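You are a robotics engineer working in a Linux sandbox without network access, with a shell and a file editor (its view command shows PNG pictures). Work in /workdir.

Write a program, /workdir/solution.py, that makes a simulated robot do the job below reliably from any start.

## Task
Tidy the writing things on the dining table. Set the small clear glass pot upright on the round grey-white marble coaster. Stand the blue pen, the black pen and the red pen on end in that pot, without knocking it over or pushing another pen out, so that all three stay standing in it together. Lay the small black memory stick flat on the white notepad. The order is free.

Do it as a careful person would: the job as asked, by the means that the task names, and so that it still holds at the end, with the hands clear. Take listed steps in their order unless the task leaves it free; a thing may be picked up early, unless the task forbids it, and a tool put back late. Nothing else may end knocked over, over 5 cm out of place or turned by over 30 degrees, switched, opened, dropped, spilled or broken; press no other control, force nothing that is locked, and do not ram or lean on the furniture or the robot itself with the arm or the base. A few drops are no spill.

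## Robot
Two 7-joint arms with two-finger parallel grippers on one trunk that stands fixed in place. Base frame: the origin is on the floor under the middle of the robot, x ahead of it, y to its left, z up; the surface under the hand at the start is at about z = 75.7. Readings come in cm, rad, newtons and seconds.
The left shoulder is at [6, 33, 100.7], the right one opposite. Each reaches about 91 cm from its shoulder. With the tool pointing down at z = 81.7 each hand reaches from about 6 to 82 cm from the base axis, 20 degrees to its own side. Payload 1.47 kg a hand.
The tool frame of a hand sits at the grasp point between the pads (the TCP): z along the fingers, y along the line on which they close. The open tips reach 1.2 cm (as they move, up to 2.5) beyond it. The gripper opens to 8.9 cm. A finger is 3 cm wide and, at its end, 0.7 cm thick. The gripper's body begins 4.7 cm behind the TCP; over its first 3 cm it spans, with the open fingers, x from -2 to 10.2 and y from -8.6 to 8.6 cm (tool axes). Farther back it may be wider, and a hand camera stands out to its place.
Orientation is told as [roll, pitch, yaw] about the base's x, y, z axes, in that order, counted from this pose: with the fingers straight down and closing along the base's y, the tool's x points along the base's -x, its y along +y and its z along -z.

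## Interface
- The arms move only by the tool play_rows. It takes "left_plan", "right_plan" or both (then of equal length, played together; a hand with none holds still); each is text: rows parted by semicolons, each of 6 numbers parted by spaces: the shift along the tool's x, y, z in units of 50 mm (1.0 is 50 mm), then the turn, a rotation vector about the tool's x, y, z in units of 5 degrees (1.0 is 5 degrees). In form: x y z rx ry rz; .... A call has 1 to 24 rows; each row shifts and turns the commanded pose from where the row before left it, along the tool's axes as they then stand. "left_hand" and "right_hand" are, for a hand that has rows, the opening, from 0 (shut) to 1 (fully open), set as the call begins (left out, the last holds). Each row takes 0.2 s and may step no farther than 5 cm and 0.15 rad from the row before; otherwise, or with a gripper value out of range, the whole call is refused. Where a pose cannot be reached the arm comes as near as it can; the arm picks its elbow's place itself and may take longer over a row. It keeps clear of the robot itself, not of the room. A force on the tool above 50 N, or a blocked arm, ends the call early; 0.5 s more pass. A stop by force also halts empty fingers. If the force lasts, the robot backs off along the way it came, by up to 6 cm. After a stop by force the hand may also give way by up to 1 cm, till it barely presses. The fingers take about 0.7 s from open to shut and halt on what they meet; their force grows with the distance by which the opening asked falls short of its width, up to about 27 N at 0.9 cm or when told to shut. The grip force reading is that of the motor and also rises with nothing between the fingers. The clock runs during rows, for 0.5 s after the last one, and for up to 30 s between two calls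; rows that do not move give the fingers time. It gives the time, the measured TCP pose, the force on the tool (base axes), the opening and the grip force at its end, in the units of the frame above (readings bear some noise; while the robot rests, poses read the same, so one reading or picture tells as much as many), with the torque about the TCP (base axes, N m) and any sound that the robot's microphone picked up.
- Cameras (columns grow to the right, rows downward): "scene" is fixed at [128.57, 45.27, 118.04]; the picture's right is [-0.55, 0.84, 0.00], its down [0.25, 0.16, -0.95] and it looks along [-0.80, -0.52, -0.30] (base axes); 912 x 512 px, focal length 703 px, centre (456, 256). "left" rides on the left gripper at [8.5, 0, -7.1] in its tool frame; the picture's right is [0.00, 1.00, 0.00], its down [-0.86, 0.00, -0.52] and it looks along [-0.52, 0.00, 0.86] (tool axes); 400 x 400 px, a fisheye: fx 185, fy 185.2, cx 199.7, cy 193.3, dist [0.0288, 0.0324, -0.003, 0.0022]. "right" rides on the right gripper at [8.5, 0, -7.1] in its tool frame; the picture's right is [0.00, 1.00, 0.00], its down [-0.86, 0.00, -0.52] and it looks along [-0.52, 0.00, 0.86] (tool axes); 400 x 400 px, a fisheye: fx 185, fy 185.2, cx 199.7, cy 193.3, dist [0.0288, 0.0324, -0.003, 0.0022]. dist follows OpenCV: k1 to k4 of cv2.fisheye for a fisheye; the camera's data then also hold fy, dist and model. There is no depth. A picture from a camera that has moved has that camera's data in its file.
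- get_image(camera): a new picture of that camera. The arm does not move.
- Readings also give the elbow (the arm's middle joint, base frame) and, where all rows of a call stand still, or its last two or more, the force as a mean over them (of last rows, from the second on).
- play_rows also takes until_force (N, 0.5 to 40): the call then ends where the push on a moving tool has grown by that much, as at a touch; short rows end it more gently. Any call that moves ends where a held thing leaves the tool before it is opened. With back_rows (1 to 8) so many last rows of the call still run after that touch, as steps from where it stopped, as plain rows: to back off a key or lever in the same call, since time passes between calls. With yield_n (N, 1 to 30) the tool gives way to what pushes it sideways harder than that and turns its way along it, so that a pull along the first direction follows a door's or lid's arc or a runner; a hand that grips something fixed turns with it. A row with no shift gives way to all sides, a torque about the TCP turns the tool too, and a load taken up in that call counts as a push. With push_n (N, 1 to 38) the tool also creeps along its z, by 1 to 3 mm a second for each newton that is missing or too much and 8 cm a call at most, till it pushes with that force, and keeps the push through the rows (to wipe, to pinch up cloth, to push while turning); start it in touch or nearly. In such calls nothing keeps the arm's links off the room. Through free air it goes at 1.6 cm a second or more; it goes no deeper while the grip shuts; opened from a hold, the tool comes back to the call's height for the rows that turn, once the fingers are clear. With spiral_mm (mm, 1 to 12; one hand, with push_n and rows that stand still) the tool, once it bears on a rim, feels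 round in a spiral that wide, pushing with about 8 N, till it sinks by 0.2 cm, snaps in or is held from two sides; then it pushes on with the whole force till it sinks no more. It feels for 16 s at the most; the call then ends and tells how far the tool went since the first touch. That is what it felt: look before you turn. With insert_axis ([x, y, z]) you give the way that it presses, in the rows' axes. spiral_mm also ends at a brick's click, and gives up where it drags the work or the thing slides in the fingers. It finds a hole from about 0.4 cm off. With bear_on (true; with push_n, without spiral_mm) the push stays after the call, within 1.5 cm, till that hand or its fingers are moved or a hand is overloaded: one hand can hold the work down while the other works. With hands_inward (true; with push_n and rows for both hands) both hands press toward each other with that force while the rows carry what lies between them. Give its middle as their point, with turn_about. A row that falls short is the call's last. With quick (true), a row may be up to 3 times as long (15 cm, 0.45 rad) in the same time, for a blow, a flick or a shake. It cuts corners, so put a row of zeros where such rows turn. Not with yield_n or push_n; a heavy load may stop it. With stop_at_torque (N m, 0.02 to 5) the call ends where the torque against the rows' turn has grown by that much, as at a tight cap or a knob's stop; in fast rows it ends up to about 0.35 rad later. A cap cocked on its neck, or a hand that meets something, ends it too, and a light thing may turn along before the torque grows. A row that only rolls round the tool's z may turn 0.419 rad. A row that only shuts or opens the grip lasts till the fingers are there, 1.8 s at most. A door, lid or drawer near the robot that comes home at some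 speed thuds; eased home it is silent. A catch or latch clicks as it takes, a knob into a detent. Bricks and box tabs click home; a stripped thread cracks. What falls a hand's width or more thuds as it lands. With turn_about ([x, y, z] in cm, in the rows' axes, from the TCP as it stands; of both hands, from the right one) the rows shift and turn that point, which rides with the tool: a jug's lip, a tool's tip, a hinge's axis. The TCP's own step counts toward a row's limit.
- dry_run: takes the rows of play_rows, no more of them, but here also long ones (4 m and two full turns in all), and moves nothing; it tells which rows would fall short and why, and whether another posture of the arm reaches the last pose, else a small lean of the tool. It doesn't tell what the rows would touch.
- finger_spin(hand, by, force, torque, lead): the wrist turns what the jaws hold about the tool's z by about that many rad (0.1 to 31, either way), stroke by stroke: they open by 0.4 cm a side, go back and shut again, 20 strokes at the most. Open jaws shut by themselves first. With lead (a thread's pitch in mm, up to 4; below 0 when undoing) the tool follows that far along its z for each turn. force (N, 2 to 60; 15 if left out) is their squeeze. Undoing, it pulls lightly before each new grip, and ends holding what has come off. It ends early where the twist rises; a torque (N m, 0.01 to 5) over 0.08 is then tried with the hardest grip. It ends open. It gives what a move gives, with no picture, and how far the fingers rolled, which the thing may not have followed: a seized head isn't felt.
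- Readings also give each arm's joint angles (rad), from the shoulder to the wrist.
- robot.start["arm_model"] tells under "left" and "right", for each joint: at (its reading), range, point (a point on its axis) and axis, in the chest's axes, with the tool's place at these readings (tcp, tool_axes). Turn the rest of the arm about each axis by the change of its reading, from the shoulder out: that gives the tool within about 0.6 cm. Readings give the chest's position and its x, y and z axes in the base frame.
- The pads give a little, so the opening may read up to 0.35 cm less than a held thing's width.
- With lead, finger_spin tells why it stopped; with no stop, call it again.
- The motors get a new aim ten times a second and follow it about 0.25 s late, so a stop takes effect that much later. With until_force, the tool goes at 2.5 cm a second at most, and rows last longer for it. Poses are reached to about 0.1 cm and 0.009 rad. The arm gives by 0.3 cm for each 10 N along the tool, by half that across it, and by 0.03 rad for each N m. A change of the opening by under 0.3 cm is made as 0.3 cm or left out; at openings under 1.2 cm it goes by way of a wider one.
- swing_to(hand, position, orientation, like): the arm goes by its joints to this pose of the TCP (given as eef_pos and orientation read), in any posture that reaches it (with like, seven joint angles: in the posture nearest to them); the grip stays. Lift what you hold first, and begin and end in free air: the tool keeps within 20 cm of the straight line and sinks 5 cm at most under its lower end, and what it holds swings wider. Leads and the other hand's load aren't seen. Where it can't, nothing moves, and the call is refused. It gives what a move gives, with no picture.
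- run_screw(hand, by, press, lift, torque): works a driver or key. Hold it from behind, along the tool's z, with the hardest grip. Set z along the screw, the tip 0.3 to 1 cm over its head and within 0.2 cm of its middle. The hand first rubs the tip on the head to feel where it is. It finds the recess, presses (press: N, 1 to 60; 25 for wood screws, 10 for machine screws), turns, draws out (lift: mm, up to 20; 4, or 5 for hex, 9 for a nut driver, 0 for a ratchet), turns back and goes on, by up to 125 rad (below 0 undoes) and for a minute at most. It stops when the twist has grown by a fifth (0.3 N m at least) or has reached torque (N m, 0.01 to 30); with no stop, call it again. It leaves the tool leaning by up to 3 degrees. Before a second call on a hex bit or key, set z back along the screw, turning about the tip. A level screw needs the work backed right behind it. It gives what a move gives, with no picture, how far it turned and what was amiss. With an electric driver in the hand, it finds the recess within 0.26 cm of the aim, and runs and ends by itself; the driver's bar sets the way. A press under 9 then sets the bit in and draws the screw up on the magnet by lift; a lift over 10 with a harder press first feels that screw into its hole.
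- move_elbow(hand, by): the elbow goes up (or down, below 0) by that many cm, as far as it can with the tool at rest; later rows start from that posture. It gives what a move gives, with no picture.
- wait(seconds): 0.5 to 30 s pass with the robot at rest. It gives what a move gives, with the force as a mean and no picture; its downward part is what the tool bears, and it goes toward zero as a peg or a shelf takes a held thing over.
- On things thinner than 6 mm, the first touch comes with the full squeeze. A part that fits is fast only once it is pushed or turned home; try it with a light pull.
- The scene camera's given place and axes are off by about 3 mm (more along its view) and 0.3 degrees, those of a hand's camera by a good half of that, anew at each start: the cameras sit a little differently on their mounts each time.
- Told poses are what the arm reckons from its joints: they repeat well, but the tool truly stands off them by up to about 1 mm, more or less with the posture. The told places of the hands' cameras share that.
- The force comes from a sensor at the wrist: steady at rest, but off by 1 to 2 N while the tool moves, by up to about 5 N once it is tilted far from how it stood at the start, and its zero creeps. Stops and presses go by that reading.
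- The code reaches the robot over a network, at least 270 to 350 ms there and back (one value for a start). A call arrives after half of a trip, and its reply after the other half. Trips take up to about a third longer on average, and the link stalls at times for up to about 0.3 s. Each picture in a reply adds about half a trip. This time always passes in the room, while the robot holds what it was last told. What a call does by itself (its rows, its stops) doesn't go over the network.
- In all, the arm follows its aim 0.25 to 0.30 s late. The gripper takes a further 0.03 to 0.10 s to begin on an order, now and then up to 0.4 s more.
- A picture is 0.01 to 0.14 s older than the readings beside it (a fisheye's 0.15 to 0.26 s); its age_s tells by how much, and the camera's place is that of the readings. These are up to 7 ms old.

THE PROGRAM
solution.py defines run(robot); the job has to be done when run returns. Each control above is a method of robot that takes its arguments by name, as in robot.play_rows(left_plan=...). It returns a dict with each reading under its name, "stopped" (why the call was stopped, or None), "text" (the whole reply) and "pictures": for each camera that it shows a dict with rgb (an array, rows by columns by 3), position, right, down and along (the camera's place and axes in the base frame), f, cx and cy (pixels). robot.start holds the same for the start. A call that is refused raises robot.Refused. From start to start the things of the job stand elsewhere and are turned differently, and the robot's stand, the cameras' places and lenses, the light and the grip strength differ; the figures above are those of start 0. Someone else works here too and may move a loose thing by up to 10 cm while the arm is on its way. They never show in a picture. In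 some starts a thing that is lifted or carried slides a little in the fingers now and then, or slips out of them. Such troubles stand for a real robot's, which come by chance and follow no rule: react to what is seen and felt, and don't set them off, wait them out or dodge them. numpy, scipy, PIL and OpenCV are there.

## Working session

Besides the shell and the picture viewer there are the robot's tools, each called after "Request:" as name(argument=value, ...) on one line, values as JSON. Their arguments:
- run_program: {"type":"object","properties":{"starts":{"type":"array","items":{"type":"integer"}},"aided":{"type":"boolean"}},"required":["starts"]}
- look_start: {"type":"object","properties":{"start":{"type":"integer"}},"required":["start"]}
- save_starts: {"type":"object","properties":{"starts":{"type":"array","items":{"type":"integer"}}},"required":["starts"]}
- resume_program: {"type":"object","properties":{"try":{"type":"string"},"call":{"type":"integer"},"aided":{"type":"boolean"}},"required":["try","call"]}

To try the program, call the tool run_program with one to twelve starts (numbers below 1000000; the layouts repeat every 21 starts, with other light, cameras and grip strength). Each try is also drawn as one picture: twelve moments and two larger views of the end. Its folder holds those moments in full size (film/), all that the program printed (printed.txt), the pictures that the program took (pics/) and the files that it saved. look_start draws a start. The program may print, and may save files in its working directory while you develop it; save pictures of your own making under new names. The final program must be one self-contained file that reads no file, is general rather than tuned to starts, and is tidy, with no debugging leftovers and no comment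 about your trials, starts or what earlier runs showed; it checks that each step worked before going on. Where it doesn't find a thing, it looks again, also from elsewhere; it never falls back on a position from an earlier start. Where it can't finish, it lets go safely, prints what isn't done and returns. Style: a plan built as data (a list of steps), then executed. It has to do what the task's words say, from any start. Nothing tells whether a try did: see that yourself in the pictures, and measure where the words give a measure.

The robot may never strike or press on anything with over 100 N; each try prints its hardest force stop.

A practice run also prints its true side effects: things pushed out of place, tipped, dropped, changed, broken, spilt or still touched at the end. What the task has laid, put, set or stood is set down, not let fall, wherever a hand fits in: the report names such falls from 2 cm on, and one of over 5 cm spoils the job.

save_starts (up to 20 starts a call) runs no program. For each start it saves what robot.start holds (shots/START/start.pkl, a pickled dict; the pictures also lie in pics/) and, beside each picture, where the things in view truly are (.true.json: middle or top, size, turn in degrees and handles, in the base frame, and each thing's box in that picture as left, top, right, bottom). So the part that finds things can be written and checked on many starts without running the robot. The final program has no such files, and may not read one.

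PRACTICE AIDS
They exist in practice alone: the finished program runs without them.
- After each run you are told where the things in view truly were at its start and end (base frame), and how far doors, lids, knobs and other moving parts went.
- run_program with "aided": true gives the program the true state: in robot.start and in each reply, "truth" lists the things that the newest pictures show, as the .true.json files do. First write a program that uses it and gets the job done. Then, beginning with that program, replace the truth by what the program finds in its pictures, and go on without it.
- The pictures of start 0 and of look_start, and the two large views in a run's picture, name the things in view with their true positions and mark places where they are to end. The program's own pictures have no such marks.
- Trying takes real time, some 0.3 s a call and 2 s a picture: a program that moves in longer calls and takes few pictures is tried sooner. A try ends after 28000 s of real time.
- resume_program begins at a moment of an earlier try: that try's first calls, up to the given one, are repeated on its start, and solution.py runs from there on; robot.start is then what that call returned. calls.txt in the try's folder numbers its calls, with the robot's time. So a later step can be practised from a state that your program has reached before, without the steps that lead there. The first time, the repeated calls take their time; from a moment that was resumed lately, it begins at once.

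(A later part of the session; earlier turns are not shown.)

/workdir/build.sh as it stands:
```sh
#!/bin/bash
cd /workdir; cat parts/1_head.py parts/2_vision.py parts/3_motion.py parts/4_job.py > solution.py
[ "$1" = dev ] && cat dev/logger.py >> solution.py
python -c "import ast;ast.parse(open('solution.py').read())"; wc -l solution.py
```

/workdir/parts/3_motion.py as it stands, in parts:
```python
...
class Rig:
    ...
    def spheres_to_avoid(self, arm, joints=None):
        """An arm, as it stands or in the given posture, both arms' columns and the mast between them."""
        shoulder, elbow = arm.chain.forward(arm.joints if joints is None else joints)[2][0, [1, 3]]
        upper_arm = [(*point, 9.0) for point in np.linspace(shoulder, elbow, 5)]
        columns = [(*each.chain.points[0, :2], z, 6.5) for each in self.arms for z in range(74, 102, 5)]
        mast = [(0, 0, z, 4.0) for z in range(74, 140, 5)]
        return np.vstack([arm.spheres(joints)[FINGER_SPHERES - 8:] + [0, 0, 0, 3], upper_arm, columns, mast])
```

```bash
cd /workdir && cat parts/4_job*
```

```text
# ---------------------------------------------------------------- the job

CAMERA_IN_TOOL = np.array([8.5, 0.0, -7.1])
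CAMERA_AXIS = np.array([-0.52, 0.0, 0.854])
SURVEY_SPOTS = ((40, 26), (62, 14))  # y to each arm's own side
SEARCH_SPOTS = ((42, 8), (70, 0), (48, 24), (48, -26), (70, -26), (28, -8), (66, 26), (28, 24), (30, -32))
CARRY_HEIGHT = 3.0
RELEASE_WIDTH = 2.4
BRUSH = 0.25  # a pen on its way into the pot may brush the glass or another pen by this much
TRIES = 5


@dataclass
class Grasp:
    """A grip, relative to the thing: the tool's point `hold` comes to the thing's point `anchor`."""
    turn: float
    tilt: float
    width: float
    anchor: tuple
    hold: tuple
    grip_width: float
    cost: float = 0.0

    def pose(self, place):
        frame = tool_frame(place.heading + self.turn, self.tilt)
        return place.point(*self.anchor) - frame @ self.hold, frame


@dataclass
class Hold:
    """What an arm has in its fingers, and the pose of the tool in which it took it."""
    name: str
    arm: Arm
    grasp: Grasp
    origin: Place
    position: np.ndarray
    frame: np.ndarray


def pinch(turn, tilt, width, behind, aside, grip_width, cost):
    """A grip on a flat thing, with the fingertips' lowest edge on the table, `behind` the thing's middle."""
    anchor = -behind * bearing(turn) + aside * bearing(turn + 90.0)
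    return Grasp(turn, tilt, width, tuple(anchor), (-FINGER_HALF_WIDTH, 0, finger_reach(width)), grip_width, cost)


def grasps_for(name):
    """All the grips that are worth trying on a thing; the cheaper the better."""
    if name == "pot":
        return [Grasp(turn, tilt, FULL_OPENING, (0, 0, POT_HEIGHT - 2.1), (0, 0, 0), 2 * POT_RADIUS, tilt / 25)
                for turn in range(0, 360, 20) for tilt in (0, 15, 30, 50)]
    if name == "stick":
        across = [(turn, 4.2, STICK_WIDTH, 0.0) for turn in (0, 180)]
        lengthwise = [(turn, 7.3, STICK_LENGTH, 0.3) for turn in (90, 270)]
        return [pinch(turn, tilt, width, behind, 0, grip_width, cost + tilt / 60)
                for turn, width, grip_width, cost in across + lengthwise
                for tilt, behind in ((0, 1.5), (15, 0.85), (25, 0.45), (35, 0.2), (45, 0.0), (55, -0.2))]
    ends = ((0, PEN_LENGTH / 2 - 0.5, 0.0), (0, PEN_LENGTH / 2 - 1.5, 0.6), (180, PEN_LENGTH / 2 - PEN_CONE, 1.2))
    jaws = ((3.0, 0.0, 0.0), (2.1, 0.0, 0.4), (2.4, 0.35, 0.5), (2.4, -0.35, 0.5))
    return [pinch(turn, tilt, width, behind, aside, 2 * PEN_RADIUS, end_cost + jaw_cost + tilt_cost)
            for turn, behind, end_cost in ends for width, aside, jaw_cost in jaws
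            for tilt, tilt_cost in ((10, 0.0), (20, 0.4), (0, 0.5), (30, 1.5))]


def viewpoints(eye, target, cost=0.0):
    """Ways to hold a hand's camera at a point so that it has the target well in view."""
    sight, ways = (target - eye) / np.linalg.norm(target - eye), []
    for heading in range(0, 360, 30):
        for tilt in (-45, -30, 0, 12, 28, 55, 75):
            frame = tool_frame(heading, tilt)
            off_axis = math.degrees(math.acos(min(sight @ frame @ CAMERA_AXIS, 1)))
            if off_axis < 36 and sight @ frame[:, 0] > -0.62:
                ways.append(Way(frame, [eye - frame @ CAMERA_IN_TOOL], cost + max(off_axis - 20, 0) / 30))
    return ways


def has_moved(name, before, after, distance):
    turned = abs(wrapped(after.heading - before.heading)) if name in PENS + ("stick",) else 0.0
    return level_distance(before.foot, after.foot) > distance or turned > 10 * distance


def at_height(point, height):
    return np.array([point[0], point[1], height])


class Job:
    """What is known of the table, and the things that the robot can do there."""

    def __init__(self, robot):
        self.rig = Rig(robot)
        self.places = {}  # things that rest on the table, the coaster or the notepad
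        self.potted = {}  # pens that stand in the pot, measured from its foot
        self.lost = {}  # where things were last known to be
        self.parked = {}  # the posture in which each arm waits
        self.failed = []  # ways that have not worked since a thing was last let go
        self.hold = None
        self.eyes = Eyes(self.places)

    # ---- choosing and making moves

    def potted_spheres(self):
        pot = self.places.get("pot")
        return np.vstack([NO_SPHERES] + [rod.moved(pot.foot).spheres() for rod in self.potted.values() if pot])

    def obstacles(self, arm, without=(), other_parked=False):
        other = self.rig.other(arm)
        spheres = self.rig.spheres_to_avoid(other, self.parked.get(other) if other_parked else None)
        places = {name: place for name, place in self.places.items() if name not in without}
        return Obstacles(places, spheres if "pot" in without else np.vstack([spheres, self.potted_spheres()]))

    def rank(self, ways, arms, without=(), from_here=False):
        """The ways that one of the arms can follow without touching anything, the best first."""
        ranked = []
        for arm in arms:
            obstacles, free = self.obstacles(arm, without, other_parked=not from_here), []
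            for way in ways:
                legs = [np.linspace(a, b, 2 + int(np.linalg.norm(b - a) / 1.5))
                        for a, b in zip(way.points, way.points[1:] or way.points)]
                spheres = placed(hand_spheres(way.width), np.vstack(legs) + 0.3 * UP, way.frame)
                gap = obstacles.gaps(spheres).min()
                if gap > 0.05 and (spheres[..., 2] - spheres[..., 3])[:, PLATE_SPHERES:].min() > TABLE:
                    free.append(replace(way, cost=way.cost + 2 * max(0.8 - gap, 0)))
            ranked += arm.rate(free, obstacles, from_here)
        for way in ranked:
            way.cost += sum(way.resembles(other) for other in self.failed)
        return sorted(ranked, key=lambda way: way.cost)

    def travel(self, arm, joints):
        route = arm.route(joints, self.obstacles(arm))
        for posture in route or ():
            arm.swing(posture)
        return route is not None

    def begin(self, ways, purpose, make_room=True):
        """Bring an arm to the beginning of the best way that it can get to, the other arm being parked."""
        for way in ways[:10]:
            if make_room:
                self.park(self.rig.other(way.arm))
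            try:
                if self.travel(way.arm, way.joints):
                    return way
            except Trouble:
                self.failed.append(way)
                raise
        raise Trouble(f"no clear way to {purpose}")

    def park(self, arm):
        """Bring an arm to its own side of the table, from where its camera watches the other hand."""
        if arm in self.parked and np.linalg.norm(arm.chain.forward(self.parked[arm])[0][0] - arm.position) < 2:
            return
        middle = self.places["coaster"].foot if "coaster" in self.places else np.array([55.0, 0.0, TABLE])
        ways = [way for x in (52, 44, 36) for y in (44, 36)
                for way in viewpoints(np.array([x, y * arm.outward, TABLE + 27]), middle + 15 * UP, (52 - x) / 16)]
        ways = [way for way in ways if way.points[0][1] * arm.outward > 31 and way.points[0][2] > TABLE + 22]
        self.parked[arm] = self.begin(self.rank(ways, [arm]), f"park the {arm.side} arm", make_room=False).joints
        if arm.width < FULL_OPENING - 1 and not (self.hold and self.hold.arm is arm):
            arm.grip(FULL_OPENING)

    # ---- looking

    def look_down_on(self, spot, height=23.0):
        """A picture from above a spot, or from as near to that as an arm can come."""
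        spot = at_height(spot, TABLE)
        ways = [way for back, up in ((0, 0), (5, 0), (10, 4), (18, 8))
                for way in viewpoints(spot + (-back, 0, height + up), spot, back / 4)]
        ways = self.rank(ways, self.rig.arms)
        ways.sort(key=lambda way: way.cost + 0.01 * np.linalg.norm(way.arm.position - spot))
        return self.begin(ways, "look at the table").arm.look()

    def both_views(self, arm):
        return [arm.look(), self.rig.other(arm).look()]

    def survey(self):
        """Look over the whole table with both hand cameras, and note where everything is."""
        views = [arm.view(self.rig.reading["pictures"][arm.side]) for arm in self.rig.arms]
        self.take_stock(["bowl"], views)
        for arm in self.rig.arms:
            for x, y in SURVEY_SPOTS:
                spot = np.array([x, y * arm.outward, TABLE])
                ways = self.rank(viewpoints(spot + 32 * UP, spot), [arm])
                if any(self.travel(arm, way.joints) for way in ways):
                    views.append(arm.look())
            self.park(arm)
        self.take_stock(PATTERNS, views)

    def take_stock(self, names, views):
        """Note where things are; where one is not surely recognised, note where to look for it first."""
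        for name in names:
            self.places[name], sure = self.eyes.likeliest(name, views, TABLE_MIDDLE, 70.0 if name == "bowl" else 56.0)
            if not sure:
                self.forget(name)

    def observe(self, name, views, reach=14.0):
        """Look for a thing round its last place; note and return where it is, or None."""
        seen = self.eyes.find(name, views, self.places[name].foot, reach)
        if seen:
            self.places[name] = seen
        return seen

    def forget(self, name):
        if name in self.places:
            self.lost[name] = self.places.pop(name).foot

    def known(self, name):
        """Where a thing is. If that isn't known, it is looked for: first where it was, then all over the table."""
        if name not in self.places:
            for spot in ([self.lost[name]] if name in self.lost else []) + list(SEARCH_SPOTS):
                seen = self.eyes.find(name, [self.look_down_on(spot, 26.0)], spot, 28.0)
                if seen:
                    self.places[name] = seen
                    break
            else:
                raise Trouble(f"the {name} is nowhere to be seen")
        return self.places[name]

    def inspect(self, name, target):
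        """Look at a target and at what should be on it or in it."""
        if target == "pot":
            name, target = "pot", "coaster"
        view = self.look_down_on(self.known(target).foot)
        for each in (target, name):
            seen = self.eyes.find(each, [view], self.places[target].foot, 16.0)
            if seen:
                self.places[each] = seen
            elif each in self.places and level_distance(self.places[each].foot, view.position) < 16:
                self.forget(each)
                self.known(each)
                view = self.look_down_on(self.places[each].foot)
        if name == "pot" and "pot" in self.places:
            self.count_pens(view)

    def count_pens(self, view):
        """Note how the pens stand in the pot. One that is missed may be behind another, so look from the sides too."""
        pot = self.places["pot"]
        for name in PENS:
            rod = None if name in self.places else self.eyes.find_potted(name, view, name in self.potted)
            for aside in (-9.0, 9.0):
                if name in self.potted and not rod:
                    rod = self.eyes.find_potted(name, self.look_down_on(pot.foot + (0, aside, 0)), True)
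            if rod:
                self.potted[name] = rod.moved(-pot.foot)
            elif self.potted.pop(name, None):
                self.lost[name] = pot.foot

    def is_at(self, name, target):
        if target == "pot":
            return name in self.potted
        if name not in self.places or target not in self.places:
            return False
        return outside(target, self.places[target], self.places[name].foot) < -3.3

    # ---- taking and letting go

    def take(self, name, ways_for):
        """Come down on a thing in stages, looking each time, and grip it."""
        stages = (11.0, 7.0, 4.5) if name == "pot" else (9.0, 5.0, 2.3)
        for _ in range(TRIES):
            aim = self.known(name)
            ways = ways_for(aim, stages[0])
            if not ways:
                break
            way = self.begin(ways, f"take the {name}")
            arm, grasp = way.arm, way.detail
            for next_height in stages[1:] + (None,):
                seen = self.observe(name, [arm.look()])
                if not seen or has_moved(name, aim, seen, 1.5 if next_height == stages[1] else 0.7):
                    break
                aim = seen
                point, frame = grasp.pose(aim)
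                if next_height is None and self.close_on(arm, name, grasp):
                    self.hold = Hold(name, arm, grasp, aim, arm.position, arm.frame)
                    self.forget(name)
                    return way
                if next_height is None or not arm.feel(point + next_height * UP, frame, 6.0, opening=grasp.width):
                    self.failed.append(way)
                    break
            arm.rise(grasp.pose(aim)[0][2] + stages[0] - arm.position[2])
            if not seen:
                self.forget(name)
        self.forget(name)
        raise Trouble(f"could not get hold of the {name}")

    def close_on(self, arm, name, grasp):
        """Go down the last bit by touch and shut the fingers; tell whether they hold the thing."""
        point, frame = grasp.pose(self.places[name])
        if level_distance(point, arm.position) > 0.25:
            arm.slide(at_height(point, arm.position[2]), frame=frame)
        arm.feel(point if name == "pot" else point - 0.6 * UP, frame)
        if arm.position[2] - point[2] > 0.45:
            return False
        growth = (finger_reach(grasp.grip_width) - finger_reach(grasp.width)) * -frame[2, 2]
        if name != "pot" and growth > 0.15:
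            arm.slide(arm.position + (growth + 0.05) * UP)
        arm.grip(0.0)
        if abs(arm.width - grasp.grip_width) < 0.45:
            return True
        arm.grip(grasp.width)
        return False

    def check_hold(self):
        """Raise trouble if the thing has left the fingers; it is then to be looked for under the hand."""
        hold = self.hold
        if hold.arm.width < min(hold.grasp.grip_width - 0.5, 4.0):
            self.lost[hold.name] = hold.arm.position
            hold.arm.load, self.hold = NO_SPHERES, None
            raise Trouble(f"the {hold.name} slipped out of the fingers")

    def let_go(self, opening):
        arm = self.hold.arm
        arm.grip(opening)
        self.lost[self.hold.name] = arm.position
        arm.load, self.hold, self.failed = NO_SPHERES, None, []

    def put_back(self):
        """Set what is held down where it was taken."""
        hold, arm = self.hold, self.hold.arm
        if hold.name in PENS:
            arm.rise(TABLE + 26 - arm.position[2])
            for way in arm.rate([Way(hold.frame, [hold.position + 15 * UP, hold.position])], self.obstacles(arm)):
                self.travel(arm, way.joints)
        high = max(arm.position[2], hold.position[2] + CARRY_HEIGHT)
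        arm.slide(at_height(arm.position, high))
        arm.slide(at_height(hold.position, high), frame=hold.frame)
        arm.feel(hold.position - 0.6 * UP)
        self.let_go(hold.grasp.width)

    def recover(self):
        """After trouble: free the fingers and lift both hands off the table."""
        if self.hold:
            try:
                self.check_hold()
                self.put_back()
            except Trouble as trouble:
                print(trouble)
        if self.hold:
            self.hold.arm.feel(at_height(self.hold.arm.position, TABLE))
            self.let_go(self.hold.grasp.width)
        for arm in self.rig.arms:
            arm.rise(TABLE + 14 - arm.position[2])

    # ---- the stick and the pot

    def spots_for(self, name, target):
        """Points where a thing may be put, each with its cost: on the target, or else on the table nearer to it."""
        place, height = self.places[target], SHAPES[target][0][3]
        steps = [(0, 0)] + ([(a, b) for a in (-5, 5) for b in (-2.5, 2.5)] if target == "notepad" else [])
        spots = [(place.point(a, b, height), math.hypot(a, b) / 5) for a, b in steps]
        if name in self.places:
            grid = np.array([(x, y, TABLE) for x in range(40, 65, 4) for y in range(-12, 13, 4)])
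            room = np.min([outside(each, self.places[each], grid) for each in self.places], 0)
            spots.append((grid[room.argmax()], 20.0))
        return spots

    def put(self, name, target):
        """Take a thing and set it down on a flat target, carrying it low and level."""
        def ways_for(place, hover):
            ways, pens = [], self.potted_spheres()
            for grasp in grasps_for(name):
                point, frame = grasp.pose(place)
                hand = placed(hand_spheres(grasp.width), point + np.arange(0, hover, 1.5)[:, None] * UP, frame)
                if len(pens) and sphere_gaps(hand, pens).min() < 0.2:
                    continue
                for spot, cost in self.spots_for(name, target):
                    end, high = point + spot - place.foot, TABLE + CARRY_HEIGHT + point[2] - place.foot[2]
                    points = [point + hover * UP, point, at_height(point, high), at_height(end, high), end,
                              end + hover * UP]
                    ways.append(Way(frame, points, grasp.cost + cost, grasp.width, grasp))
            return self.rank(ways, self.rig.arms, without=(name,))

        self.known(target)
        way = self.take(name, ways_for)
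        hold = self.hold
        arm, offset = hold.arm, hold.position - hold.origin.foot
        spot = way.points[4] - way.points[1] + hold.origin.foot
        self.carry(spot, target if spot[2] > TABLE + 0.4 else None, offset)
        self.let_go(hold.grasp.width)
        self.places[name] = Place(at_height(arm.position - offset, spot[2]), hold.origin.heading)
        arm.rise(9.0)

    def carry(self, spot, target, offset):
        """Carry what is held to a spot in short legs, watching it and the target, and lower it until it rests.

        The offset leads from the thing's foot to the TCP. A pot that slides down in the fingers could
        shove the coaster, so one leg ends where the pot has only just come over the coaster's edge.
        """
        arm, name = self.hold.arm, self.hold.name
        arm.slide(at_height(arm.position, TABLE + CARRY_HEIGHT + offset[2]), step=1.0)
        for _ in range(4 * TRIES):
            self.check_hold()
            if name == "pot":
                offset = arm.position - self.eyes.find_carried(arm.look(), arm.position - offset)
                arm.rise(TABLE + CARRY_HEIGHT + offset[2] - arm.position[2])
            if target and level_distance(arm.position - offset, spot) < 1.0:
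                spot = spot + self.shift_of(target, arm.position - offset)
            distance = level_distance(arm.position - offset, spot)
            if distance < 1.0:
                touched = not arm.feel(spot + offset - 0.7 * UP)
                self.check_hold()
                if not touched:
                    raise Trouble(f"the {name} did not come to rest")
                return
            leg = distance if name != "pot" or distance < 7.5 else min(distance - 6.7, 14.0)
            over = at_height(spot + offset, arm.position[2])
            if not self.rank([Way(arm.frame, [arm.position, over, spot + offset], width=arm.width)], [arm],
                             from_here=True):
                raise Trouble(f"no clear way to set the {name} down")
            arm.slide(arm.position + (over - arm.position) * leg / distance, step=2.0)
        raise Trouble(f"the {name} did not get there")

    def shift_of(self, target, foot):
        """How far a target has moved, seen past the thing that is held over it with its foot at this point."""
        views, before = self.both_views(self.hold.arm), self.places[target].foot
        if self.hold.name == "pot":
            for view in views:
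                view.hide(np.array([(*(foot + up * UP), POT_RADIUS) for up in (1.5, 3.0, 5.0)]))
        if not self.observe(target, views, 12.0):
            self.forget(target)
            raise Trouble(f"the {target} is no longer where it was")
        return self.places[target].foot - before

    # ---- the pens

    def ways_into_pot(self, held, headings):
        """Ways to lower a held pen (a Rod in tool axes) into the pot, leaning away from the hand.

        Let go there, it tips against the far side of the rim. For each heading of that lean, its lower
        end goes where pen and fingers keep farthest from the glass and the other pens: down to the
        floor if there is room, or else to a little above it.
        """
        floor, depth = self.places["pot"].point(up=POT_FLOOR), POT_HEIGHT - POT_FLOOR
        rim = np.column_stack([floor + depth * UP + 2.7 * bearing(np.arange(0, 360, 6.0)), np.full(60, 0.25)])
        others = np.vstack([rim, self.potted_spheres() + (0, 0, 0, 0.2)])  # a pen's barrel is squarish
        tilt_in_hand = math.degrees(math.atan2(-held.axis[2], -held.axis[0]))
        steps = np.array([(a, b) for a, b in lattice((0.25, 0.1), 20) if math.hypot(a, b) < 2.1 and a < 0.3])
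        shortfalls = np.arange(5) * 0.5
        ways = []
        for heading in headings:
            for lean in (10.0, 18.0):
                frame = tool_frame(heading + 180, lean + tilt_in_hand - 90)
                axis = frame @ held.axis
                tcps = floor + steps @ [bearing(heading), bearing(heading + 90.0)] - frame @ held.end
                pen = placed(held.spheres(), tcps, frame)
                wall = np.where(pen[..., 2] < floor[2] + depth, POT_INSIDE - level_distance(pen, floor) - PEN_RADIUS, 9)
                gaps = np.minimum(wall, sphere_gaps(pen, others))
                fingers = placed(hand_spheres(RELEASE_WIDTH)[:FINGER_SPHERES], tcps[:, None] + np.outer((0, 2, 4), axis), frame)
                gaps = np.minimum(gaps, sphere_gaps(fingers, others).min((1, 2))[:, None])
                room = np.minimum.accumulate(gaps[:, ::-1], axis=1)[:, :-6:-1]
                worth = np.minimum(room, 0.8) - 0.12 * shortfalls - 0.05 * steps[:, :1] - 0.03 * np.abs(steps[:, 1:])
                best, short = np.unravel_index(worth.argmax(), worth.shape)
                if room[best, short] > -BRUSH:
                    spread = sum(abs(wrapped(heading - heading_of(rod.axis))) for rod in self.potted.values())
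                    cost = -6 * worth[best, short] + (spread / 200 if self.potted else abs(wrapped(heading)) / 60)
                    points = [tcps[best] + along * axis for along in (13.0, depth + 1.5, shortfalls[short])]
                    ways.append(Way(frame, points, cost, RELEASE_WIDTH, (heading, lean, room[best, short], shortfalls[short])))
        return ways

    def stand(self, name, target):
        """Pinch a pen near one end, turn it upright, lower it into the pot and let it lean there."""
        def ways_for(place, hover):
            poses = [(grasp, *grasp.pose(place)) for grasp in grasps_for(name)]
            ways = [Way(frame, [point + hover * UP, point], grasp.cost, grasp.width, grasp)
                    for grasp, point, frame in poses]
            return self.rank(ways, self.rig.arms, without=(name,)) or self.rank(ways, self.rig.arms, without=PENS)

        self.known(target)
        self.take(name, ways_for)
        hold = self.hold
        arm, sense = hold.arm, 1 if hold.grasp.turn == 0 else -1
        near, far = ((hold.origin.point(sense * half, up=PEN_RADIUS) - arm.position) @ arm.frame * [1, 0, 1]
                     for half in (-PEN_LENGTH / 2, PEN_LENGTH / 2))
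        held = Rod(far, (near - far) / np.linalg.norm(near - far), sense > 0)
        arm.rise(9.0)
        for _ in range(3):
            self.check_hold()
            arm.load = held.spheres(9)
            ways = self.rank(self.ways_into_pot(held, range(-180, 180, 15)), [arm], without=(target,))
            inserted, held = self.insert(self.begin(ways, f"bring the {name} to the pot"), held)
            if inserted:
                self.potted[name] = held.moved(arm.position - self.places[target].foot, arm.frame)
                self.let_go(RELEASE_WIDTH)
                back = arm.position - 3 * arm.frame[:, 2] + 1.5 * UP
                arm.slide(back, back + 8 * UP, step=1.5)
                return
        raise Trouble(f"the {name} would not go into the pot")

    def insert(self, way, held):
        """Lower the held pen in two stages, aiming anew before each. Tells whether it is in, and how it is held."""
        arm, name, pot = way.arm, self.hold.name, self.places["pot"]
        for stage in (1, 2):
            self.check_hold()
            views = self.both_views(arm)
            held = self.eyes.find_held(name, views, held, arm.position, arm.frame)
            seen = self.eyes.find("pot", views, pot.foot, 12.0) if stage == 2 else pot
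            if not seen or has_moved("pot", pot, seen, 0.9):
                self.forget("pot")
                raise Trouble("the pot is no longer where it was")
            aside = arm.frame[:, 1] * (1, 1, 0)  # from so low down, only the sideways place is seen well
            self.places["pot"] = Place(pot.foot + aside * ((seen.foot - pot.foot) @ aside))
            ways = [each for each in self.ways_into_pot(held, [way.detail[0]]) if each.detail[1] == way.detail[1]]
            if not ways or np.linalg.norm(ways[0].frame - arm.frame) > 0.35 or not self.rank(ways, [arm], ("pot",), True):
                break
            aim = ways[0]
            print('  ', name, arm.side, np.round(aim.detail, 2))
            axis = aim.frame @ held.axis
            in_line = aim.points[2] + axis * max((arm.position - aim.points[2]) @ axis, (aim.points[1] - aim.points[2]) @ axis)
            if np.linalg.norm(in_line - arm.position) > 0.3:
                arm.slide(in_line, frame=aim.frame, step=1.0)
            if stage == 1:
                if not arm.feel(aim.points[1], aim.frame, force=2.0):
                    break
                continue
            if arm.feel(aim.points[2] + 1.5 * axis, aim.frame, force=1.5, step=0.3):
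                arm.feel(aim.points[2] - 0.5 * axis, force=1.5, step=0.2)
            self.check_hold()
            if (arm.position + arm.frame @ held.end)[2] < self.places["pot"].foot[2] + POT_FLOOR + 2.8:
                return True, held
        self.check_hold()
        axis = arm.frame @ held.axis
        arm.slide(arm.position + axis * max((way.points[0] - arm.position) @ axis, 0.0), step=1.0)
        return False, held


@dataclass
class Step:
    """One line of the plan: an action that brings a thing onto or into a target, once another step is done."""
    action: object
    thing: str
    target: str
    after: "Step" = None


def make_plan(job):
    """The stick and the pot go first; then the pens, those nearest to the pot while it is still empty."""
    def distance_to_coaster(pen):
        if pen not in job.places or "coaster" not in job.places:
            return math.inf
        return level_distance(job.places[pen].foot, job.places["coaster"].foot)

    pot = Step(job.put, "pot", "coaster")
    pens = [Step(job.stand, pen, "pot", after=pot) for pen in sorted(PENS, key=distance_to_coaster)]
    return [Step(job.put, "stick", "notepad"), pot, *pens]


def attempt(job, action, *arguments):
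    """Do something; after trouble, say so and get the hands free. Tells whether it went without trouble."""
    try:
        action(*arguments)
        return True
    except Trouble as trouble:
        print(trouble)
    try:
        job.recover()
    except Trouble as trouble:
        print(trouble)
    return False


def carry_out(job, plan):
    """Work through the plan, looking at each result, until a last look shows all of it done."""
    def is_done(step):
        return job.is_at(step.thing, step.target)

    for _ in range(3):
        for step in plan:
            for _ in range(3):
                if is_done(step) or step.after and not is_done(step.after):
                    break
                attempt(job, step.action, step.thing, step.target)
                attempt(job, job.inspect, step.thing, step.target)
        attempt(job, job.inspect, plan[0].thing, plan[0].target)
        if all(map(is_done, plan)):
            break
    return [step for step in plan if not is_done(step)]


def run(robot):
    job = Job(robot)
    attempt(job, job.survey)
    for name in ("notepad", "coaster", "pot", "stick", *PENS):
        attempt(job, job.known, name)
    undone = carry_out(job, make_plan(job))
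    for arm in job.rig.arms:
        attempt(job, job.park, arm)
    for step in undone:
        print(f"Not done: the {step.thing} is not {'in' if step.target == 'pot' else 'on'} the {step.target}.")
    if not undone:
        print("All done.")
```

```bash
cd /workdir && sed -i 's/upper_arm = \[(\*point, 9.0)/upper_arm = [(*point, 9.5)/' parts/3_motion.py && ./build.sh dev && cat dev/logger.py && ls runs | tail -5
```

```text
1411 solution.py

# ---- development logger
import pickle, time, traceback, sys
import builtins
TRACE=[]
def print(*a):
    line=' '.join(map(str,a)); TRACE.append(line)
    if not line.startswith(' ') and TRACE.count(line)<3 or globals().get('VERBOSE'): builtins.print(line)
class Logged:
    def __init__(self, robot):
        self.r=robot; self.start=robot.start; self.Refused=robot.Refused; self.log=[]; self.last=robot.start; self.n=0; self.seen={}
        self.note(robot.start)
    def note(self, r):
        if 'note_truth' in globals(): note_truth(r)
    def __getattr__(self, name):
        def call(**k):
            f=sys._getframe(1); names=[]
            while f and len(names)<7:
                if f.f_code.co_name not in ('call','follow','attempt','carry_out','<genexpr>','run','real_run','<module>'): names.append(f.f_code.co_name)
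                if 'name' in f.f_locals and isinstance(f.f_locals['name'],str) and f.f_code.co_name in('take','put','stand','known','inspect'): names[-1]+=':'+f.f_locals['name'].replace(' pen','')
                if f.f_code.co_name=='run': break
                f=f.f_back
            tag='<'.join(names[:5]); self.n+=1
            try: r=getattr(self.r,name)(**k)
            except self.Refused as e:
                print('  REFUSED',name,tag,e,{a:np.round(b,2).tolist() if isinstance(b,list) else b for a,b in k.items()},'from',self.last[k.get('hand','left')+'_joint angles']); raise
            self.note(r)
            if name=='get_image':
                self.log.append((tag,k['camera'],r,self.last)); print(f'  #{self.n} pic{len(self.log)-1} {k["camera"]} {tag}')
            elif name!='dry_run':
                self.last=r; h=k.get('hand') or ('left' if 'left_plan' in k else 'right')
                like=f" dq {np.abs(np.array(k['like'])-r[h+'_joint angles']).max():.2f} q {np.round(k['like'],2).tolist()}" if 'like' in k else f" q {np.round(r[h+'_joint angles'],2).tolist()}"+(f" dq {np.abs(sys._getframe(3).f_locals['joints']-r[h+'_joint angles']).max():.2f}" if sys._getframe(3).f_code.co_name=='swing' else '') if tag.startswith('swing') else ''
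                print(f'  #{self.n} t{r["time"]} {h[0]} {tag} {r[h+"_eef_pos"]} w{r[h+"_gripper_width"]} F{r[h+"_contact_force"]}{like}'+(' STOP '+r['stopped'][:110] if r['stopped'] else '')+(' SOUND '+str([l for l in r['text'].split('\n') if 'sound' in l.lower() or 'heard' in l.lower()]) if 'sound' in r['text'].lower() or 'heard' in r['text'].lower() else ''))
            if 'truth' in r:
                for i,t in enumerate(r['truth']):
                    key=(t['name'],[u['name'] for u in r['truth'][:i]].count(t['name'])); old=self.seen.get(key)
                    if old and (np.abs(np.array(old['centre'])-t['centre']).max()>0.25 or abs(old['tilt']-t['tilt'])>2):
                        extra=''
                        if name!='get_image' and name!='dry_run':
                            R=Rotation.from_euler('xyz',r[h+'_orientation']).as_matrix()@TOOL_DOWN; d=R.T@(np.array(t['centre'])-r[h+'_eef_pos'])
                            if np.linalg.norm(d)<9: extra=f' in tool {d.round(2)}'
                        print('        *',key,t['centre'],t['yaw'],t['tilt'],t['foot_top_z'],extra); self.seen[key]=t
                    if not old: self.seen[key]=t
            return r
        return call
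real_run=run
def run(robot):
    L=Logged(robot)
    try: real_run(L)
    finally:
        print('cpu',time.process_time())
        if getattr(robot,'mock',False) is not True: open('trace.txt','w').write('\n'.join(TRACE)+'\n'); pickle.dump([('start',c,robot.start,robot.start) for c in ('left','right') if c in robot.start.get('pictures',{})]+L.log,open('log.pkl','wb'))
# vision trace
_climb=climb; _B=[]
def climb(*a):
    r=_climb(*a); _B.append(round(float(r[1]),2)); return r
def _wrap(n):
    f=getattr(Eyes,n)
    def g(self,*a):
        _B.clear(); r0=r=f(self,*a); ok=''
        if isinstance(r,tuple): r,ok=r[0],'' if r[1] else 'UNSURE'
        d=None if r is None else (r.foot.round(2).tolist(),round(float(r.heading),1),round(float(r.slope),2)) if isinstance(r,Place) else (r.end.round(2).tolist(),r.axis.round(2).tolist(),r.tip_down) if isinstance(r,Rod) else r.round(2).tolist()
        print('      ~',n,a[0] if isinstance(a[0],str) else '',d,sorted(_B)[::-1][:4],ok); return r0
    setattr(Eyes,n,g)
for _n in ('likeliest','find_carried','find_held','find_potted'): _wrap(_n)
012_start51
012_start52
012_start53
012_start54
012_start55
```

Request:
run_program(starts=[44,47,48,49,50,54,55,56,57,58,59,60], aided=true)

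```text
start 44: the program ran to its end; ended at 396 s after 184 calls; force stops 0; side effects: none; picture: runs/013_start44/film.png
truly, at the start (base frame, cm): yoghurt pot middle [33.3, 27.2, 79.1], turned -3.0 degrees; marble coaster middle [56.7, 8.2, 76.3], turned -74.0 degrees; pen middle [44.3, -6.7, 76.2], turned -74.0 degrees; pen middle [39.6, 21.8, 76.2], turned -177.0 degrees; pen middle [32.3, -2.3, 76.2], turned 152.0 degrees; memory stick middle [69.8, 9.1, 76.2], turned -88.0 degrees; notepad middle [62.4, -24.0, 76.1], turned -125.0 degrees
truly, at the end (base frame, cm): yoghurt pot middle [56.8, 8.3, 80.3], turned -2.0 degrees; marble coaster middle [56.7, 8.2, 76.3], turned -74.0 degrees; pen middle [57.7, 9.0, 82.5], turned -169.0 degrees; pen middle [57.9, 7.7, 82.6], turned -169.0 degrees; pen middle [57.1, 10.0, 83.1], turned -173.0 degrees; memory stick middle [62.3, -23.6, 77.0], turned -88.0 degrees; notepad middle [62.4, -24.0, 76.1], turned -125.0 degrees; comb middle [75.1, 33.5, 76.0], turned -16.0 degrees; fruit bowl middle [58.7, 63.5, 94.0], turned -53.0 degrees
the red pen would not go into the pot
All done.
cpu 80.018429416

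start 47: the program ran to its end; ended at 304 s after 138 calls; force stops 0; side effects: none; picture: runs/013_start47/film.png
truly, at the start (base frame, cm): yoghurt pot middle [67.7, 31.9, 79.1], turned -74.0 degrees; marble coaster middle [63.0, 17.3, 76.3], turned -67.0 degrees; pen middle [65.6, -26.3, 76.2], turned -10.0 degrees; pen middle [49.0, 35.8, 76.2], turned 155.0 degrees; pen middle [63.2, 5.0, 76.2], turned 13.0 degrees; memory stick middle [75.2, 3.6, 76.2], turned -95.0 degrees; notepad middle [72.5, -17.1, 76.1], turned -95.0 degrees
truly, at the end (base frame, cm): yoghurt pot middle [63.0, 17.1, 80.3], turned -74.0 degrees; marble coaster middle [63.0, 17.3, 76.3], turned -67.0 degrees; pen middle [63.5, 18.5, 82.9], turned -178.0 degrees; pen middle [63.9, 16.3, 82.7], turned -174.0 degrees; pen middle [63.9, 17.5, 82.5], turned -174.0 degrees; memory stick middle [72.4, -17.1, 77.0], turned -95.0 degrees; notepad middle [72.5, -17.1, 76.1], turned -95.0 degrees; fruit bowl middle [70.3, 58.9, 94.0], turned -60.0 degrees; comb middle [83.2, 27.3, 76.0], turned -23.0 degrees
All done.
cpu 61.847888785

start 48: the program ran to its end; ended at 346 s after 164 calls; force stops 0; side effects: none; picture: runs/013_start48/film.png
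truly, at the start (base frame, cm): yoghurt pot middle [44.6, 33.4, 79.1], turned -119.0 degrees; marble coaster middle [55.0, 6.2, 76.3], turned 96.0 degrees; pen middle [64.5, -27.6, 76.2], turned 15.0 degrees; pen middle [32.0, 25.7, 76.2], turned -149.0 degrees; pen middle [39.6, -7.4, 76.2], turned 85.0 degrees; memory stick middle [73.4, 10.6, 76.2], turned -83.0 degrees; notepad middle [76.6, -15.4, 76.1], turned 99.0 degrees
truly, at the end (base frame, cm): yoghurt pot middle [55.0, 6.2, 80.3], turned -118.0 degrees; marble coaster middle [55.0, 6.2, 76.3], turned 96.0 degrees; pen middle [55.2, 7.8, 83.0], turned -163.0 degrees; pen middle [56.3, 5.5, 82.7], turned -159.0 degrees; pen middle [55.8, 6.9, 82.5], turned -157.0 degrees; memory stick middle [76.6, -15.3, 77.0], turned -84.0 degrees; notepad middle [76.6, -15.4, 76.1], turned 99.0 degrees; comb middle [76.6, 35.4, 76.0], turned -11.0 degrees; fruit bowl middle [57.6, 63.8, 94.0], turned -48.0 degrees
the left arm was stopped on its way
the red pen slipped out of the fingers
the red pen slipped out of the fingers
All done.
cpu 84.150661295

start 49: the program ran to its end; ended at 282 s after 124 calls; force stops 0; side effects: none; picture: runs/013_start49/film.png
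truly, at the start (base frame, cm): yoghurt pot middle [44.4, 10.0, 79.1], turned 100.0 degrees; marble coaster middle [56.9, 9.6, 76.3], turned -7.0 degrees; pen middle [60.0, -20.3, 76.2], turned 113.0 degrees; pen middle [37.5, 19.7, 76.2], turned 10.0 degrees; pen middle [27.9, 3.5, 76.2], turned 161.0 degrees; memory stick middle [71.9, 11.8, 76.2], turned -83.0 degrees; notepad middle [74.7, -17.0, 76.1], turned 0.0 degrees; comb middle [75.0, 36.6, 76.0], turned -11.0 degrees
truly, at the end (base frame, cm): yoghurt pot middle [56.7, 9.7, 80.3], turned 100.0 degrees; marble coaster middle [56.9, 9.6, 76.3], turned -7.0 degrees; pen middle [57.5, 8.3, 83.0], turned -170.0 degrees; pen middle [57.7, 9.5, 82.6], turned -178.0 degrees; pen middle [57.7, 10.7, 82.7], turned 178.0 degrees; memory stick middle [74.6, -17.0, 77.0], turned -83.0 degrees; notepad middle [74.7, -17.0, 76.1], turned 0.0 degrees; comb middle [75.0, 36.6, 76.0], turned -11.0 degrees; fruit bowl middle [56.0, 64.9, 94.0], turned -48.0 degrees
All done.
cpu 62.92708344

start 50: the program ran to its end; ended at 326 s after 149 calls; force stops 0; side effects: none; picture: runs/013_start50/film.png
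truly, at the start (base frame, cm): yoghurt pot middle [55.3, 31.7, 79.1], turned 140.0 degrees; marble coaster middle [60.9, -2.4, 76.3], turned 150.0 degrees; pen middle [53.4, -35.1, 76.2], turned -174.0 degrees; pen middle [41.5, 9.7, 76.2], turned 67.0 degrees; pen middle [29.3, -22.1, 76.2], turned -171.0 degrees; memory stick middle [75.8, -0.8, 76.2], turned -96.0 degrees; notepad middle [73.9, -30.4, 76.1], turned 35.0 degrees
truly, at the end (base frame, cm): yoghurt pot middle [60.9, -2.5, 80.3], turned 139.0 degrees; marble coaster middle [60.9, -2.4, 76.3], turned 150.0 degrees; pen middle [62.1, -3.6, 83.1], turned 5.0 degrees; pen middle [61.9, -2.3, 82.5], turned -180.0 degrees; pen middle [61.7, -1.3, 82.8], turned 177.0 degrees; memory stick middle [73.8, -31.3, 77.0], turned -100.0 degrees; notepad middle [73.9, -30.4, 76.1], turned 35.0 degrees; fruit bowl middle [72.4, 54.6, 94.0], turned -61.0 degrees
the stick slipped out of the fingers
All done.
cpu 63.776743316

start 54: the program ran to its end; ended at 290 s after 129 calls; force stops 0; side effects: none; picture: runs/013_start54/film.png
truly, at the start (base frame, cm): yoghurt pot middle [58.4, 20.3, 79.1], turned -160.0 degrees; marble coaster middle [45.9, 11.9, 76.3], turned 2.0 degrees; pen middle [44.6, -6.3, 76.2], turned 55.0 degrees; pen middle [34.2, 21.6, 76.2], turned 97.0 degrees; pen middle [32.9, 7.8, 76.2], turned 90.0 degrees; memory stick middle [74.4, 10.2, 76.2], turned -95.0 degrees; notepad middle [61.3, -18.1, 76.1], turned -65.0 degrees
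truly, at the end (base frame, cm): yoghurt pot middle [45.8, 11.8, 80.3], turned -160.0 degrees; marble coaster middle [45.9, 11.9, 76.3], turned 2.0 degrees; pen middle [46.2, 13.3, 82.8], turned -162.0 degrees; pen middle [46.9, 10.9, 82.8], turned -162.0 degrees; pen middle [46.8, 12.1, 82.5], turned -165.0 degrees; memory stick middle [61.2, -18.2, 77.0], turned -95.0 degrees; notepad middle [61.3, -18.1, 76.1], turned -65.0 degrees; comb middle [82.4, 33.9, 76.0], turned -23.0 degrees; fruit bowl middle [69.6, 65.5, 94.0], turned -60.0 degrees
All done.
cpu 62.490788793

start 55: the program ran to its end; ended at 339 s after 159 calls; force stops 0; side effects: none; picture: runs/013_start55/film.png
truly, at the start (base frame, cm): yoghurt pot middle [54.8, 24.3, 79.1], turned -149.0 degrees; marble coaster middle [59.6, -0.9, 76.3], turned 82.0 degrees; pen middle [52.6, -23.6, 76.2], turned 88.0 degrees; pen middle [43.4, 18.1, 76.2], turned 168.0 degrees; pen middle [33.2, 7.8, 76.2], turned 26.0 degrees; memory stick middle [73.3, 0.2, 76.2], turned -95.0 degrees; notepad middle [69.4, -30.9, 76.1], turned -108.0 degrees
truly, at the end (base frame, cm): yoghurt pot middle [59.7, -0.4, 80.3], turned -146.0 degrees; marble coaster middle [59.6, -0.9, 76.3], turned 82.0 degrees; pen middle [60.6, -0.2, 82.5], turned -178.0 degrees; pen middle [60.7, -1.3, 82.7], turned -177.0 degrees; pen middle [60.5, 1.0, 83.2], turned 174.0 degrees; memory stick middle [69.7, -31.0, 77.0], turned -96.0 degrees; notepad middle [69.4, -30.9, 76.1], turned -108.0 degrees; fruit bowl middle [68.5, 55.4, 94.0], turned -60.0 degrees; comb middle [81.4, 23.8, 76.0], turned -23.0 degrees
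the red pen slipped out of the fingers
All done.
cpu 73.04612967

start 56: the program ran to its end; ended at 274 s after 124 calls; force stops 0; side effects: none; picture: runs/013_start56/film.png
truly, at the start (base frame, cm): yoghurt pot middle [60.4, 25.5, 79.1], turned -126.0 degrees; marble coaster middle [46.3, 15.8, 76.3], turned -174.0 degrees; pen middle [64.3, -26.6, 76.2], turned 37.0 degrees; pen middle [42.3, 33.5, 76.2], turned 21.0 degrees; pen middle [33.3, 7.3, 76.2], turned 45.0 degrees; memory stick middle [74.3, 7.3, 76.2], turned -92.0 degrees; notepad middle [72.7, -13.5, 76.1], turned -92.0 degrees
truly, at the end (base frame, cm): yoghurt pot middle [46.4, 15.7, 80.3], turned -126.0 degrees; marble coaster middle [46.3, 15.8, 76.3], turned -174.0 degrees; pen middle [46.6, 17.2, 82.9], turned -162.0 degrees; pen middle [47.6, 15.2, 82.7], turned -157.0 degrees; pen middle [47.3, 16.3, 82.5], turned -157.0 degrees; memory stick middle [72.8, -13.2, 77.0], turned -92.0 degrees; notepad middle [72.7, -13.5, 76.1], turned -92.0 degrees; fruit bowl middle [66.5, 62.3, 94.0], turned -57.0 degrees; comb middle [81.1, 31.4, 76.0], turned -20.0 degrees
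All done.
cpu 58.289483013

start 57: the program ran to its end; ended at 287 s after 128 calls; force stops 0; side effects: none; picture: runs/013_start57/film.png
truly, at the start (base frame, cm): yoghurt pot middle [37.6, 32.8, 79.1], turned -107.0 degrees; marble coaster middle [61.2, 5.0, 76.3], turned 169.0 degrees; pen middle [52.2, -29.4, 76.2], turned 112.0 degrees; pen middle [39.8, 24.5, 76.2], turned -159.0 degrees; pen middle [29.3, 14.1, 76.2], turned -86.0 degrees; memory stick middle [73.5, 7.3, 76.2], turned -92.0 degrees; notepad middle [74.3, -16.9, 76.1], turned 86.0 degrees
truly, at the end (base frame, cm): yoghurt pot middle [61.2, 4.9, 80.3], turned -107.0 degrees; marble coaster middle [61.2, 5.0, 76.3], turned 169.0 degrees; pen middle [62.1, 6.1, 82.8], turned 177.0 degrees; pen middle [62.2, 5.0, 82.5], turned 179.0 degrees; pen middle [62.1, 3.7, 82.8], turned 177.0 degrees; memory stick middle [74.1, -16.8, 77.0], turned -92.0 degrees; notepad middle [74.3, -16.9, 76.1], turned 86.0 degrees; comb middle [80.2, 31.3, 76.0], turned -20.0 degrees; fruit bowl middle [65.6, 62.2, 94.0], turned -57.0 degrees
All done.
cpu 57.819363397

start 58: the program ran to its end; ended at 300 s after 137 calls; force stops 0; side effects: none; picture: runs/013_start58/film.png
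truly, at the start (base frame, cm): yoghurt pot middle [58.1, 25.3, 79.1], turned 55.0 degrees; marble coaster middle [60.7, -5.6, 76.3], turned -16.0 degrees; pen middle [51.8, -21.7, 76.2], turned 69.0 degrees; pen middle [39.7, 10.8, 76.2], turned -44.0 degrees; pen middle [38.1, -14.7, 76.2], turned 136.0 degrees; memory stick middle [74.1, -3.5, 76.2], turned -92.0 degrees; notepad middle [72.0, -33.4, 76.1], turned 57.0 degrees; fruit bowl middle [66.7, 51.5, 94.0], turned -57.0 degrees
truly, at the end (base frame, cm): yoghurt pot middle [60.6, -5.8, 80.3], turned 55.0 degrees; marble coaster middle [60.7, -5.6, 76.3], turned -16.0 degrees; pen middle [61.6, -6.0, 82.5], turned -178.0 degrees; pen middle [61.4, -7.2, 82.9], turned -175.0 degrees; pen middle [61.5, -4.7, 82.7], turned -179.0 degrees; memory stick middle [71.8, -33.4, 77.0], turned -92.0 degrees; notepad middle [72.1, -33.4, 76.1], turned 57.0 degrees; fruit bowl middle [66.7, 51.5, 94.0], turned -57.0 degrees
All done.
cpu 65.955285281

start 59: the program ran to its end; ended at 340 s after 152 calls; force stops 0; side effects: none; picture: runs/013_start59/film.png
truly, at the start (base frame, cm): yoghurt pot middle [65.0, 29.0, 79.1], turned 58.0 degrees; marble coaster middle [62.0, 3.0, 76.3], turned 100.0 degrees; pen middle [48.7, -8.2, 76.2], turned 140.0 degrees; pen middle [45.1, 26.0, 76.2], turned 164.0 degrees; pen middle [39.4, 5.3, 76.2], turned 171.0 degrees; memory stick middle [78.0, 1.1, 76.2], turned -89.0 degrees; notepad middle [61.1, -29.9, 76.1], turned -62.0 degrees
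truly, at the end (base frame, cm): yoghurt pot middle [62.1, 3.4, 80.3], turned 58.0 degrees; marble coaster middle [62.0, 3.0, 76.3], turned 100.0 degrees; pen middle [63.1, 3.2, 82.5], turned -179.0 degrees; pen middle [63.1, 2.0, 83.2], turned 2.0 degrees; pen middle [63.1, 4.5, 82.7], turned 180.0 degrees; memory stick middle [61.0, -30.1, 77.0], turned -90.0 degrees; notepad middle [61.1, -29.9, 76.1], turned -62.0 degrees; fruit bowl middle [68.0, 55.7, 94.0], turned -54.0 degrees
the blue pen slipped out of the fingers
All done.
cpu 70.850708238

start 60: the program ran to its end; ended at 309 s after 145 calls; force stops 0; side effects: none; picture: runs/013_start60/film.png
truly, at the start (base frame, cm): yoghurt pot middle [63.6, 26.5, 79.1], turned -8.0 degrees; marble coaster middle [42.5, -15.9, 76.3], turned -109.0 degrees; pen middle [62.5, -37.4, 76.2], turned 148.0 degrees; pen middle [44.2, 21.8, 76.2], turned -46.0 degrees; pen middle [37.4, -1.7, 76.2], turned -42.0 degrees; memory stick middle [74.4, -5.1, 76.2], turned -93.0 degrees; notepad middle [72.2, -25.9, 76.1], turned -93.0 degrees
truly, at the end (base frame, cm): yoghurt pot middle [42.0, -15.9, 80.3], turned -9.0 degrees; marble coaster middle [42.5, -15.9, 76.3], turned -109.0 degrees; pen middle [43.2, -14.9, 82.9], turned 161.0 degrees; pen middle [42.6, -17.0, 82.7], turned 160.0 degrees; pen middle [43.0, -16.1, 82.5], turned 158.0 degrees; memory stick middle [72.1, -25.9, 77.0], turned -94.0 degrees; notepad middle [72.2, -25.9, 76.1], turned -93.0 degrees; fruit bowl middle [68.1, 50.0, 94.0], turned -58.0 degrees
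All done.
cpu 63.380860699
```

```bash
cd /workdir && grep -n -B14 -A8 "was stopped on its way" runs/013_start48/trace.txt | cut -c1-260
```

```text
105-      ~ likeliest red pen ([33.33, -9.47, 75.7], 81.7, 0.0) [1.15, 1.15, 0.7, 0.65] 
106-  #66 t140.4 l slide<feel<take:red<stand:red [32.73, -13.87, 83.37] w3.01 F[0.0, 0.2, 0.2]
107-  #67 pic25 left look<take:red<stand:red
108-      ~ likeliest red pen ([33.3, -9.47, 75.7], 81.4, 0.0) [1.25, 1.25, 0.84, 0.79] 
109-  #68 t144.1 l slide<feel<take:red<stand:red [32.69, -13.88, 80.6] w3.01 F[0.0, 0.0, 0.0]
110-  #69 pic26 left look<take:red<stand:red
111-      ~ likeliest red pen ([33.3, -9.41, 75.7], 81.4, 0.0) [1.31, 1.31, 0.89, 0.82] 
112-  #70 t147.9 l slide<feel<close_on<take:red<stand:red [32.6, -13.81, 78.42] w3.01 F[-0.1, 0.6, 0.9] STOP stopped in row 6 (left hand): the force on the tool changed by as much as was asked; the commanded pose now li
113-  #71 t149.4 l grip<close_on<take:red<stand:red [32.59, -13.81, 78.44] w1.12 F[0.1, 0.3, 0.5]
114-  #72 t151.0 l slide<rise<stand:red [32.58, -13.77, 87.39] w1.12 F[0.1, 0.2, 0.0]
115-        * ('pen', 2) [33.2, -9.2, 85.2] 81.0 0 [84.6, 85.8]  in tool [ 4.17 -0.08  2.94]
116-  REFUSED swing_to swing<travel<begin<stand:red it found no way there; nothing moved {'hand': 'left', 'position': [58.85, 6.22, 100.39], 'orientation': [-0.0, -1.08, 0.0], 'like': [0.54, 0.04, 0.01, 2.18, -1.75, 0.49, -1.09]} from [1.08, 0.422, 0.017, 1.73
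117-  #74 t153.9 l swing<travel<begin<stand:red [35.5, -12.62, 88.11] w0.0 F[-0.1, 0.4, 0.8] q [1.05, 0.4, 0.01, 1.75, -0.21, 1.1, 2.39] dq 3.47 STOP stopped in row 5 (left hand): the held thing left the tool; the commanded pose is now the measured one
118-        * ('pen', 2) [36.8, -8.3, 76.2] 41.0 90 [75.7, 76.8] 
119:the left arm was stopped on its way
120-the red pen slipped out of the fingers
121-  #75 t155.0 l slide<rise<recover [35.47, -12.63, 89.66] w0.0 F[0.0, -0.2, 0.2]
122-  #76 t156.9 l swing<travel<begin<look_down_on<inspect:pot [51.5, 0.33, 90.05] w0.0 F[0.3, 0.0, 0.2] dq 0.01 q [0.68, 0.38, 0.02, 1.74, -0.24, 1.07, 1.87]
123-  #77 pic27 left look<look_down_on<inspect:pot
124-      ~ likeliest coaster ([54.94, 6.07, 75.7], 0.0, 0.0) [0.76, 0.76, 0.31, 0.3] 
125-      ~ likeliest pot ([55.04, 6.14, 76.9], 0.0, 0.0) [0.87, 0.87, 0.12, 0.11] 
126-      ~ find_potted red pen None [-6.75, -8.93] 
127-  #78 t160.8 l swing<travel<begin<look_down_on<known:red [29.62, -16.02, 92.98] w0.0 F[0.1, 0.1, 0.4] dq 0.02 q [1.19, 0.3, 0.01, 1.77, -0.23, 1.12, 1.83]
```

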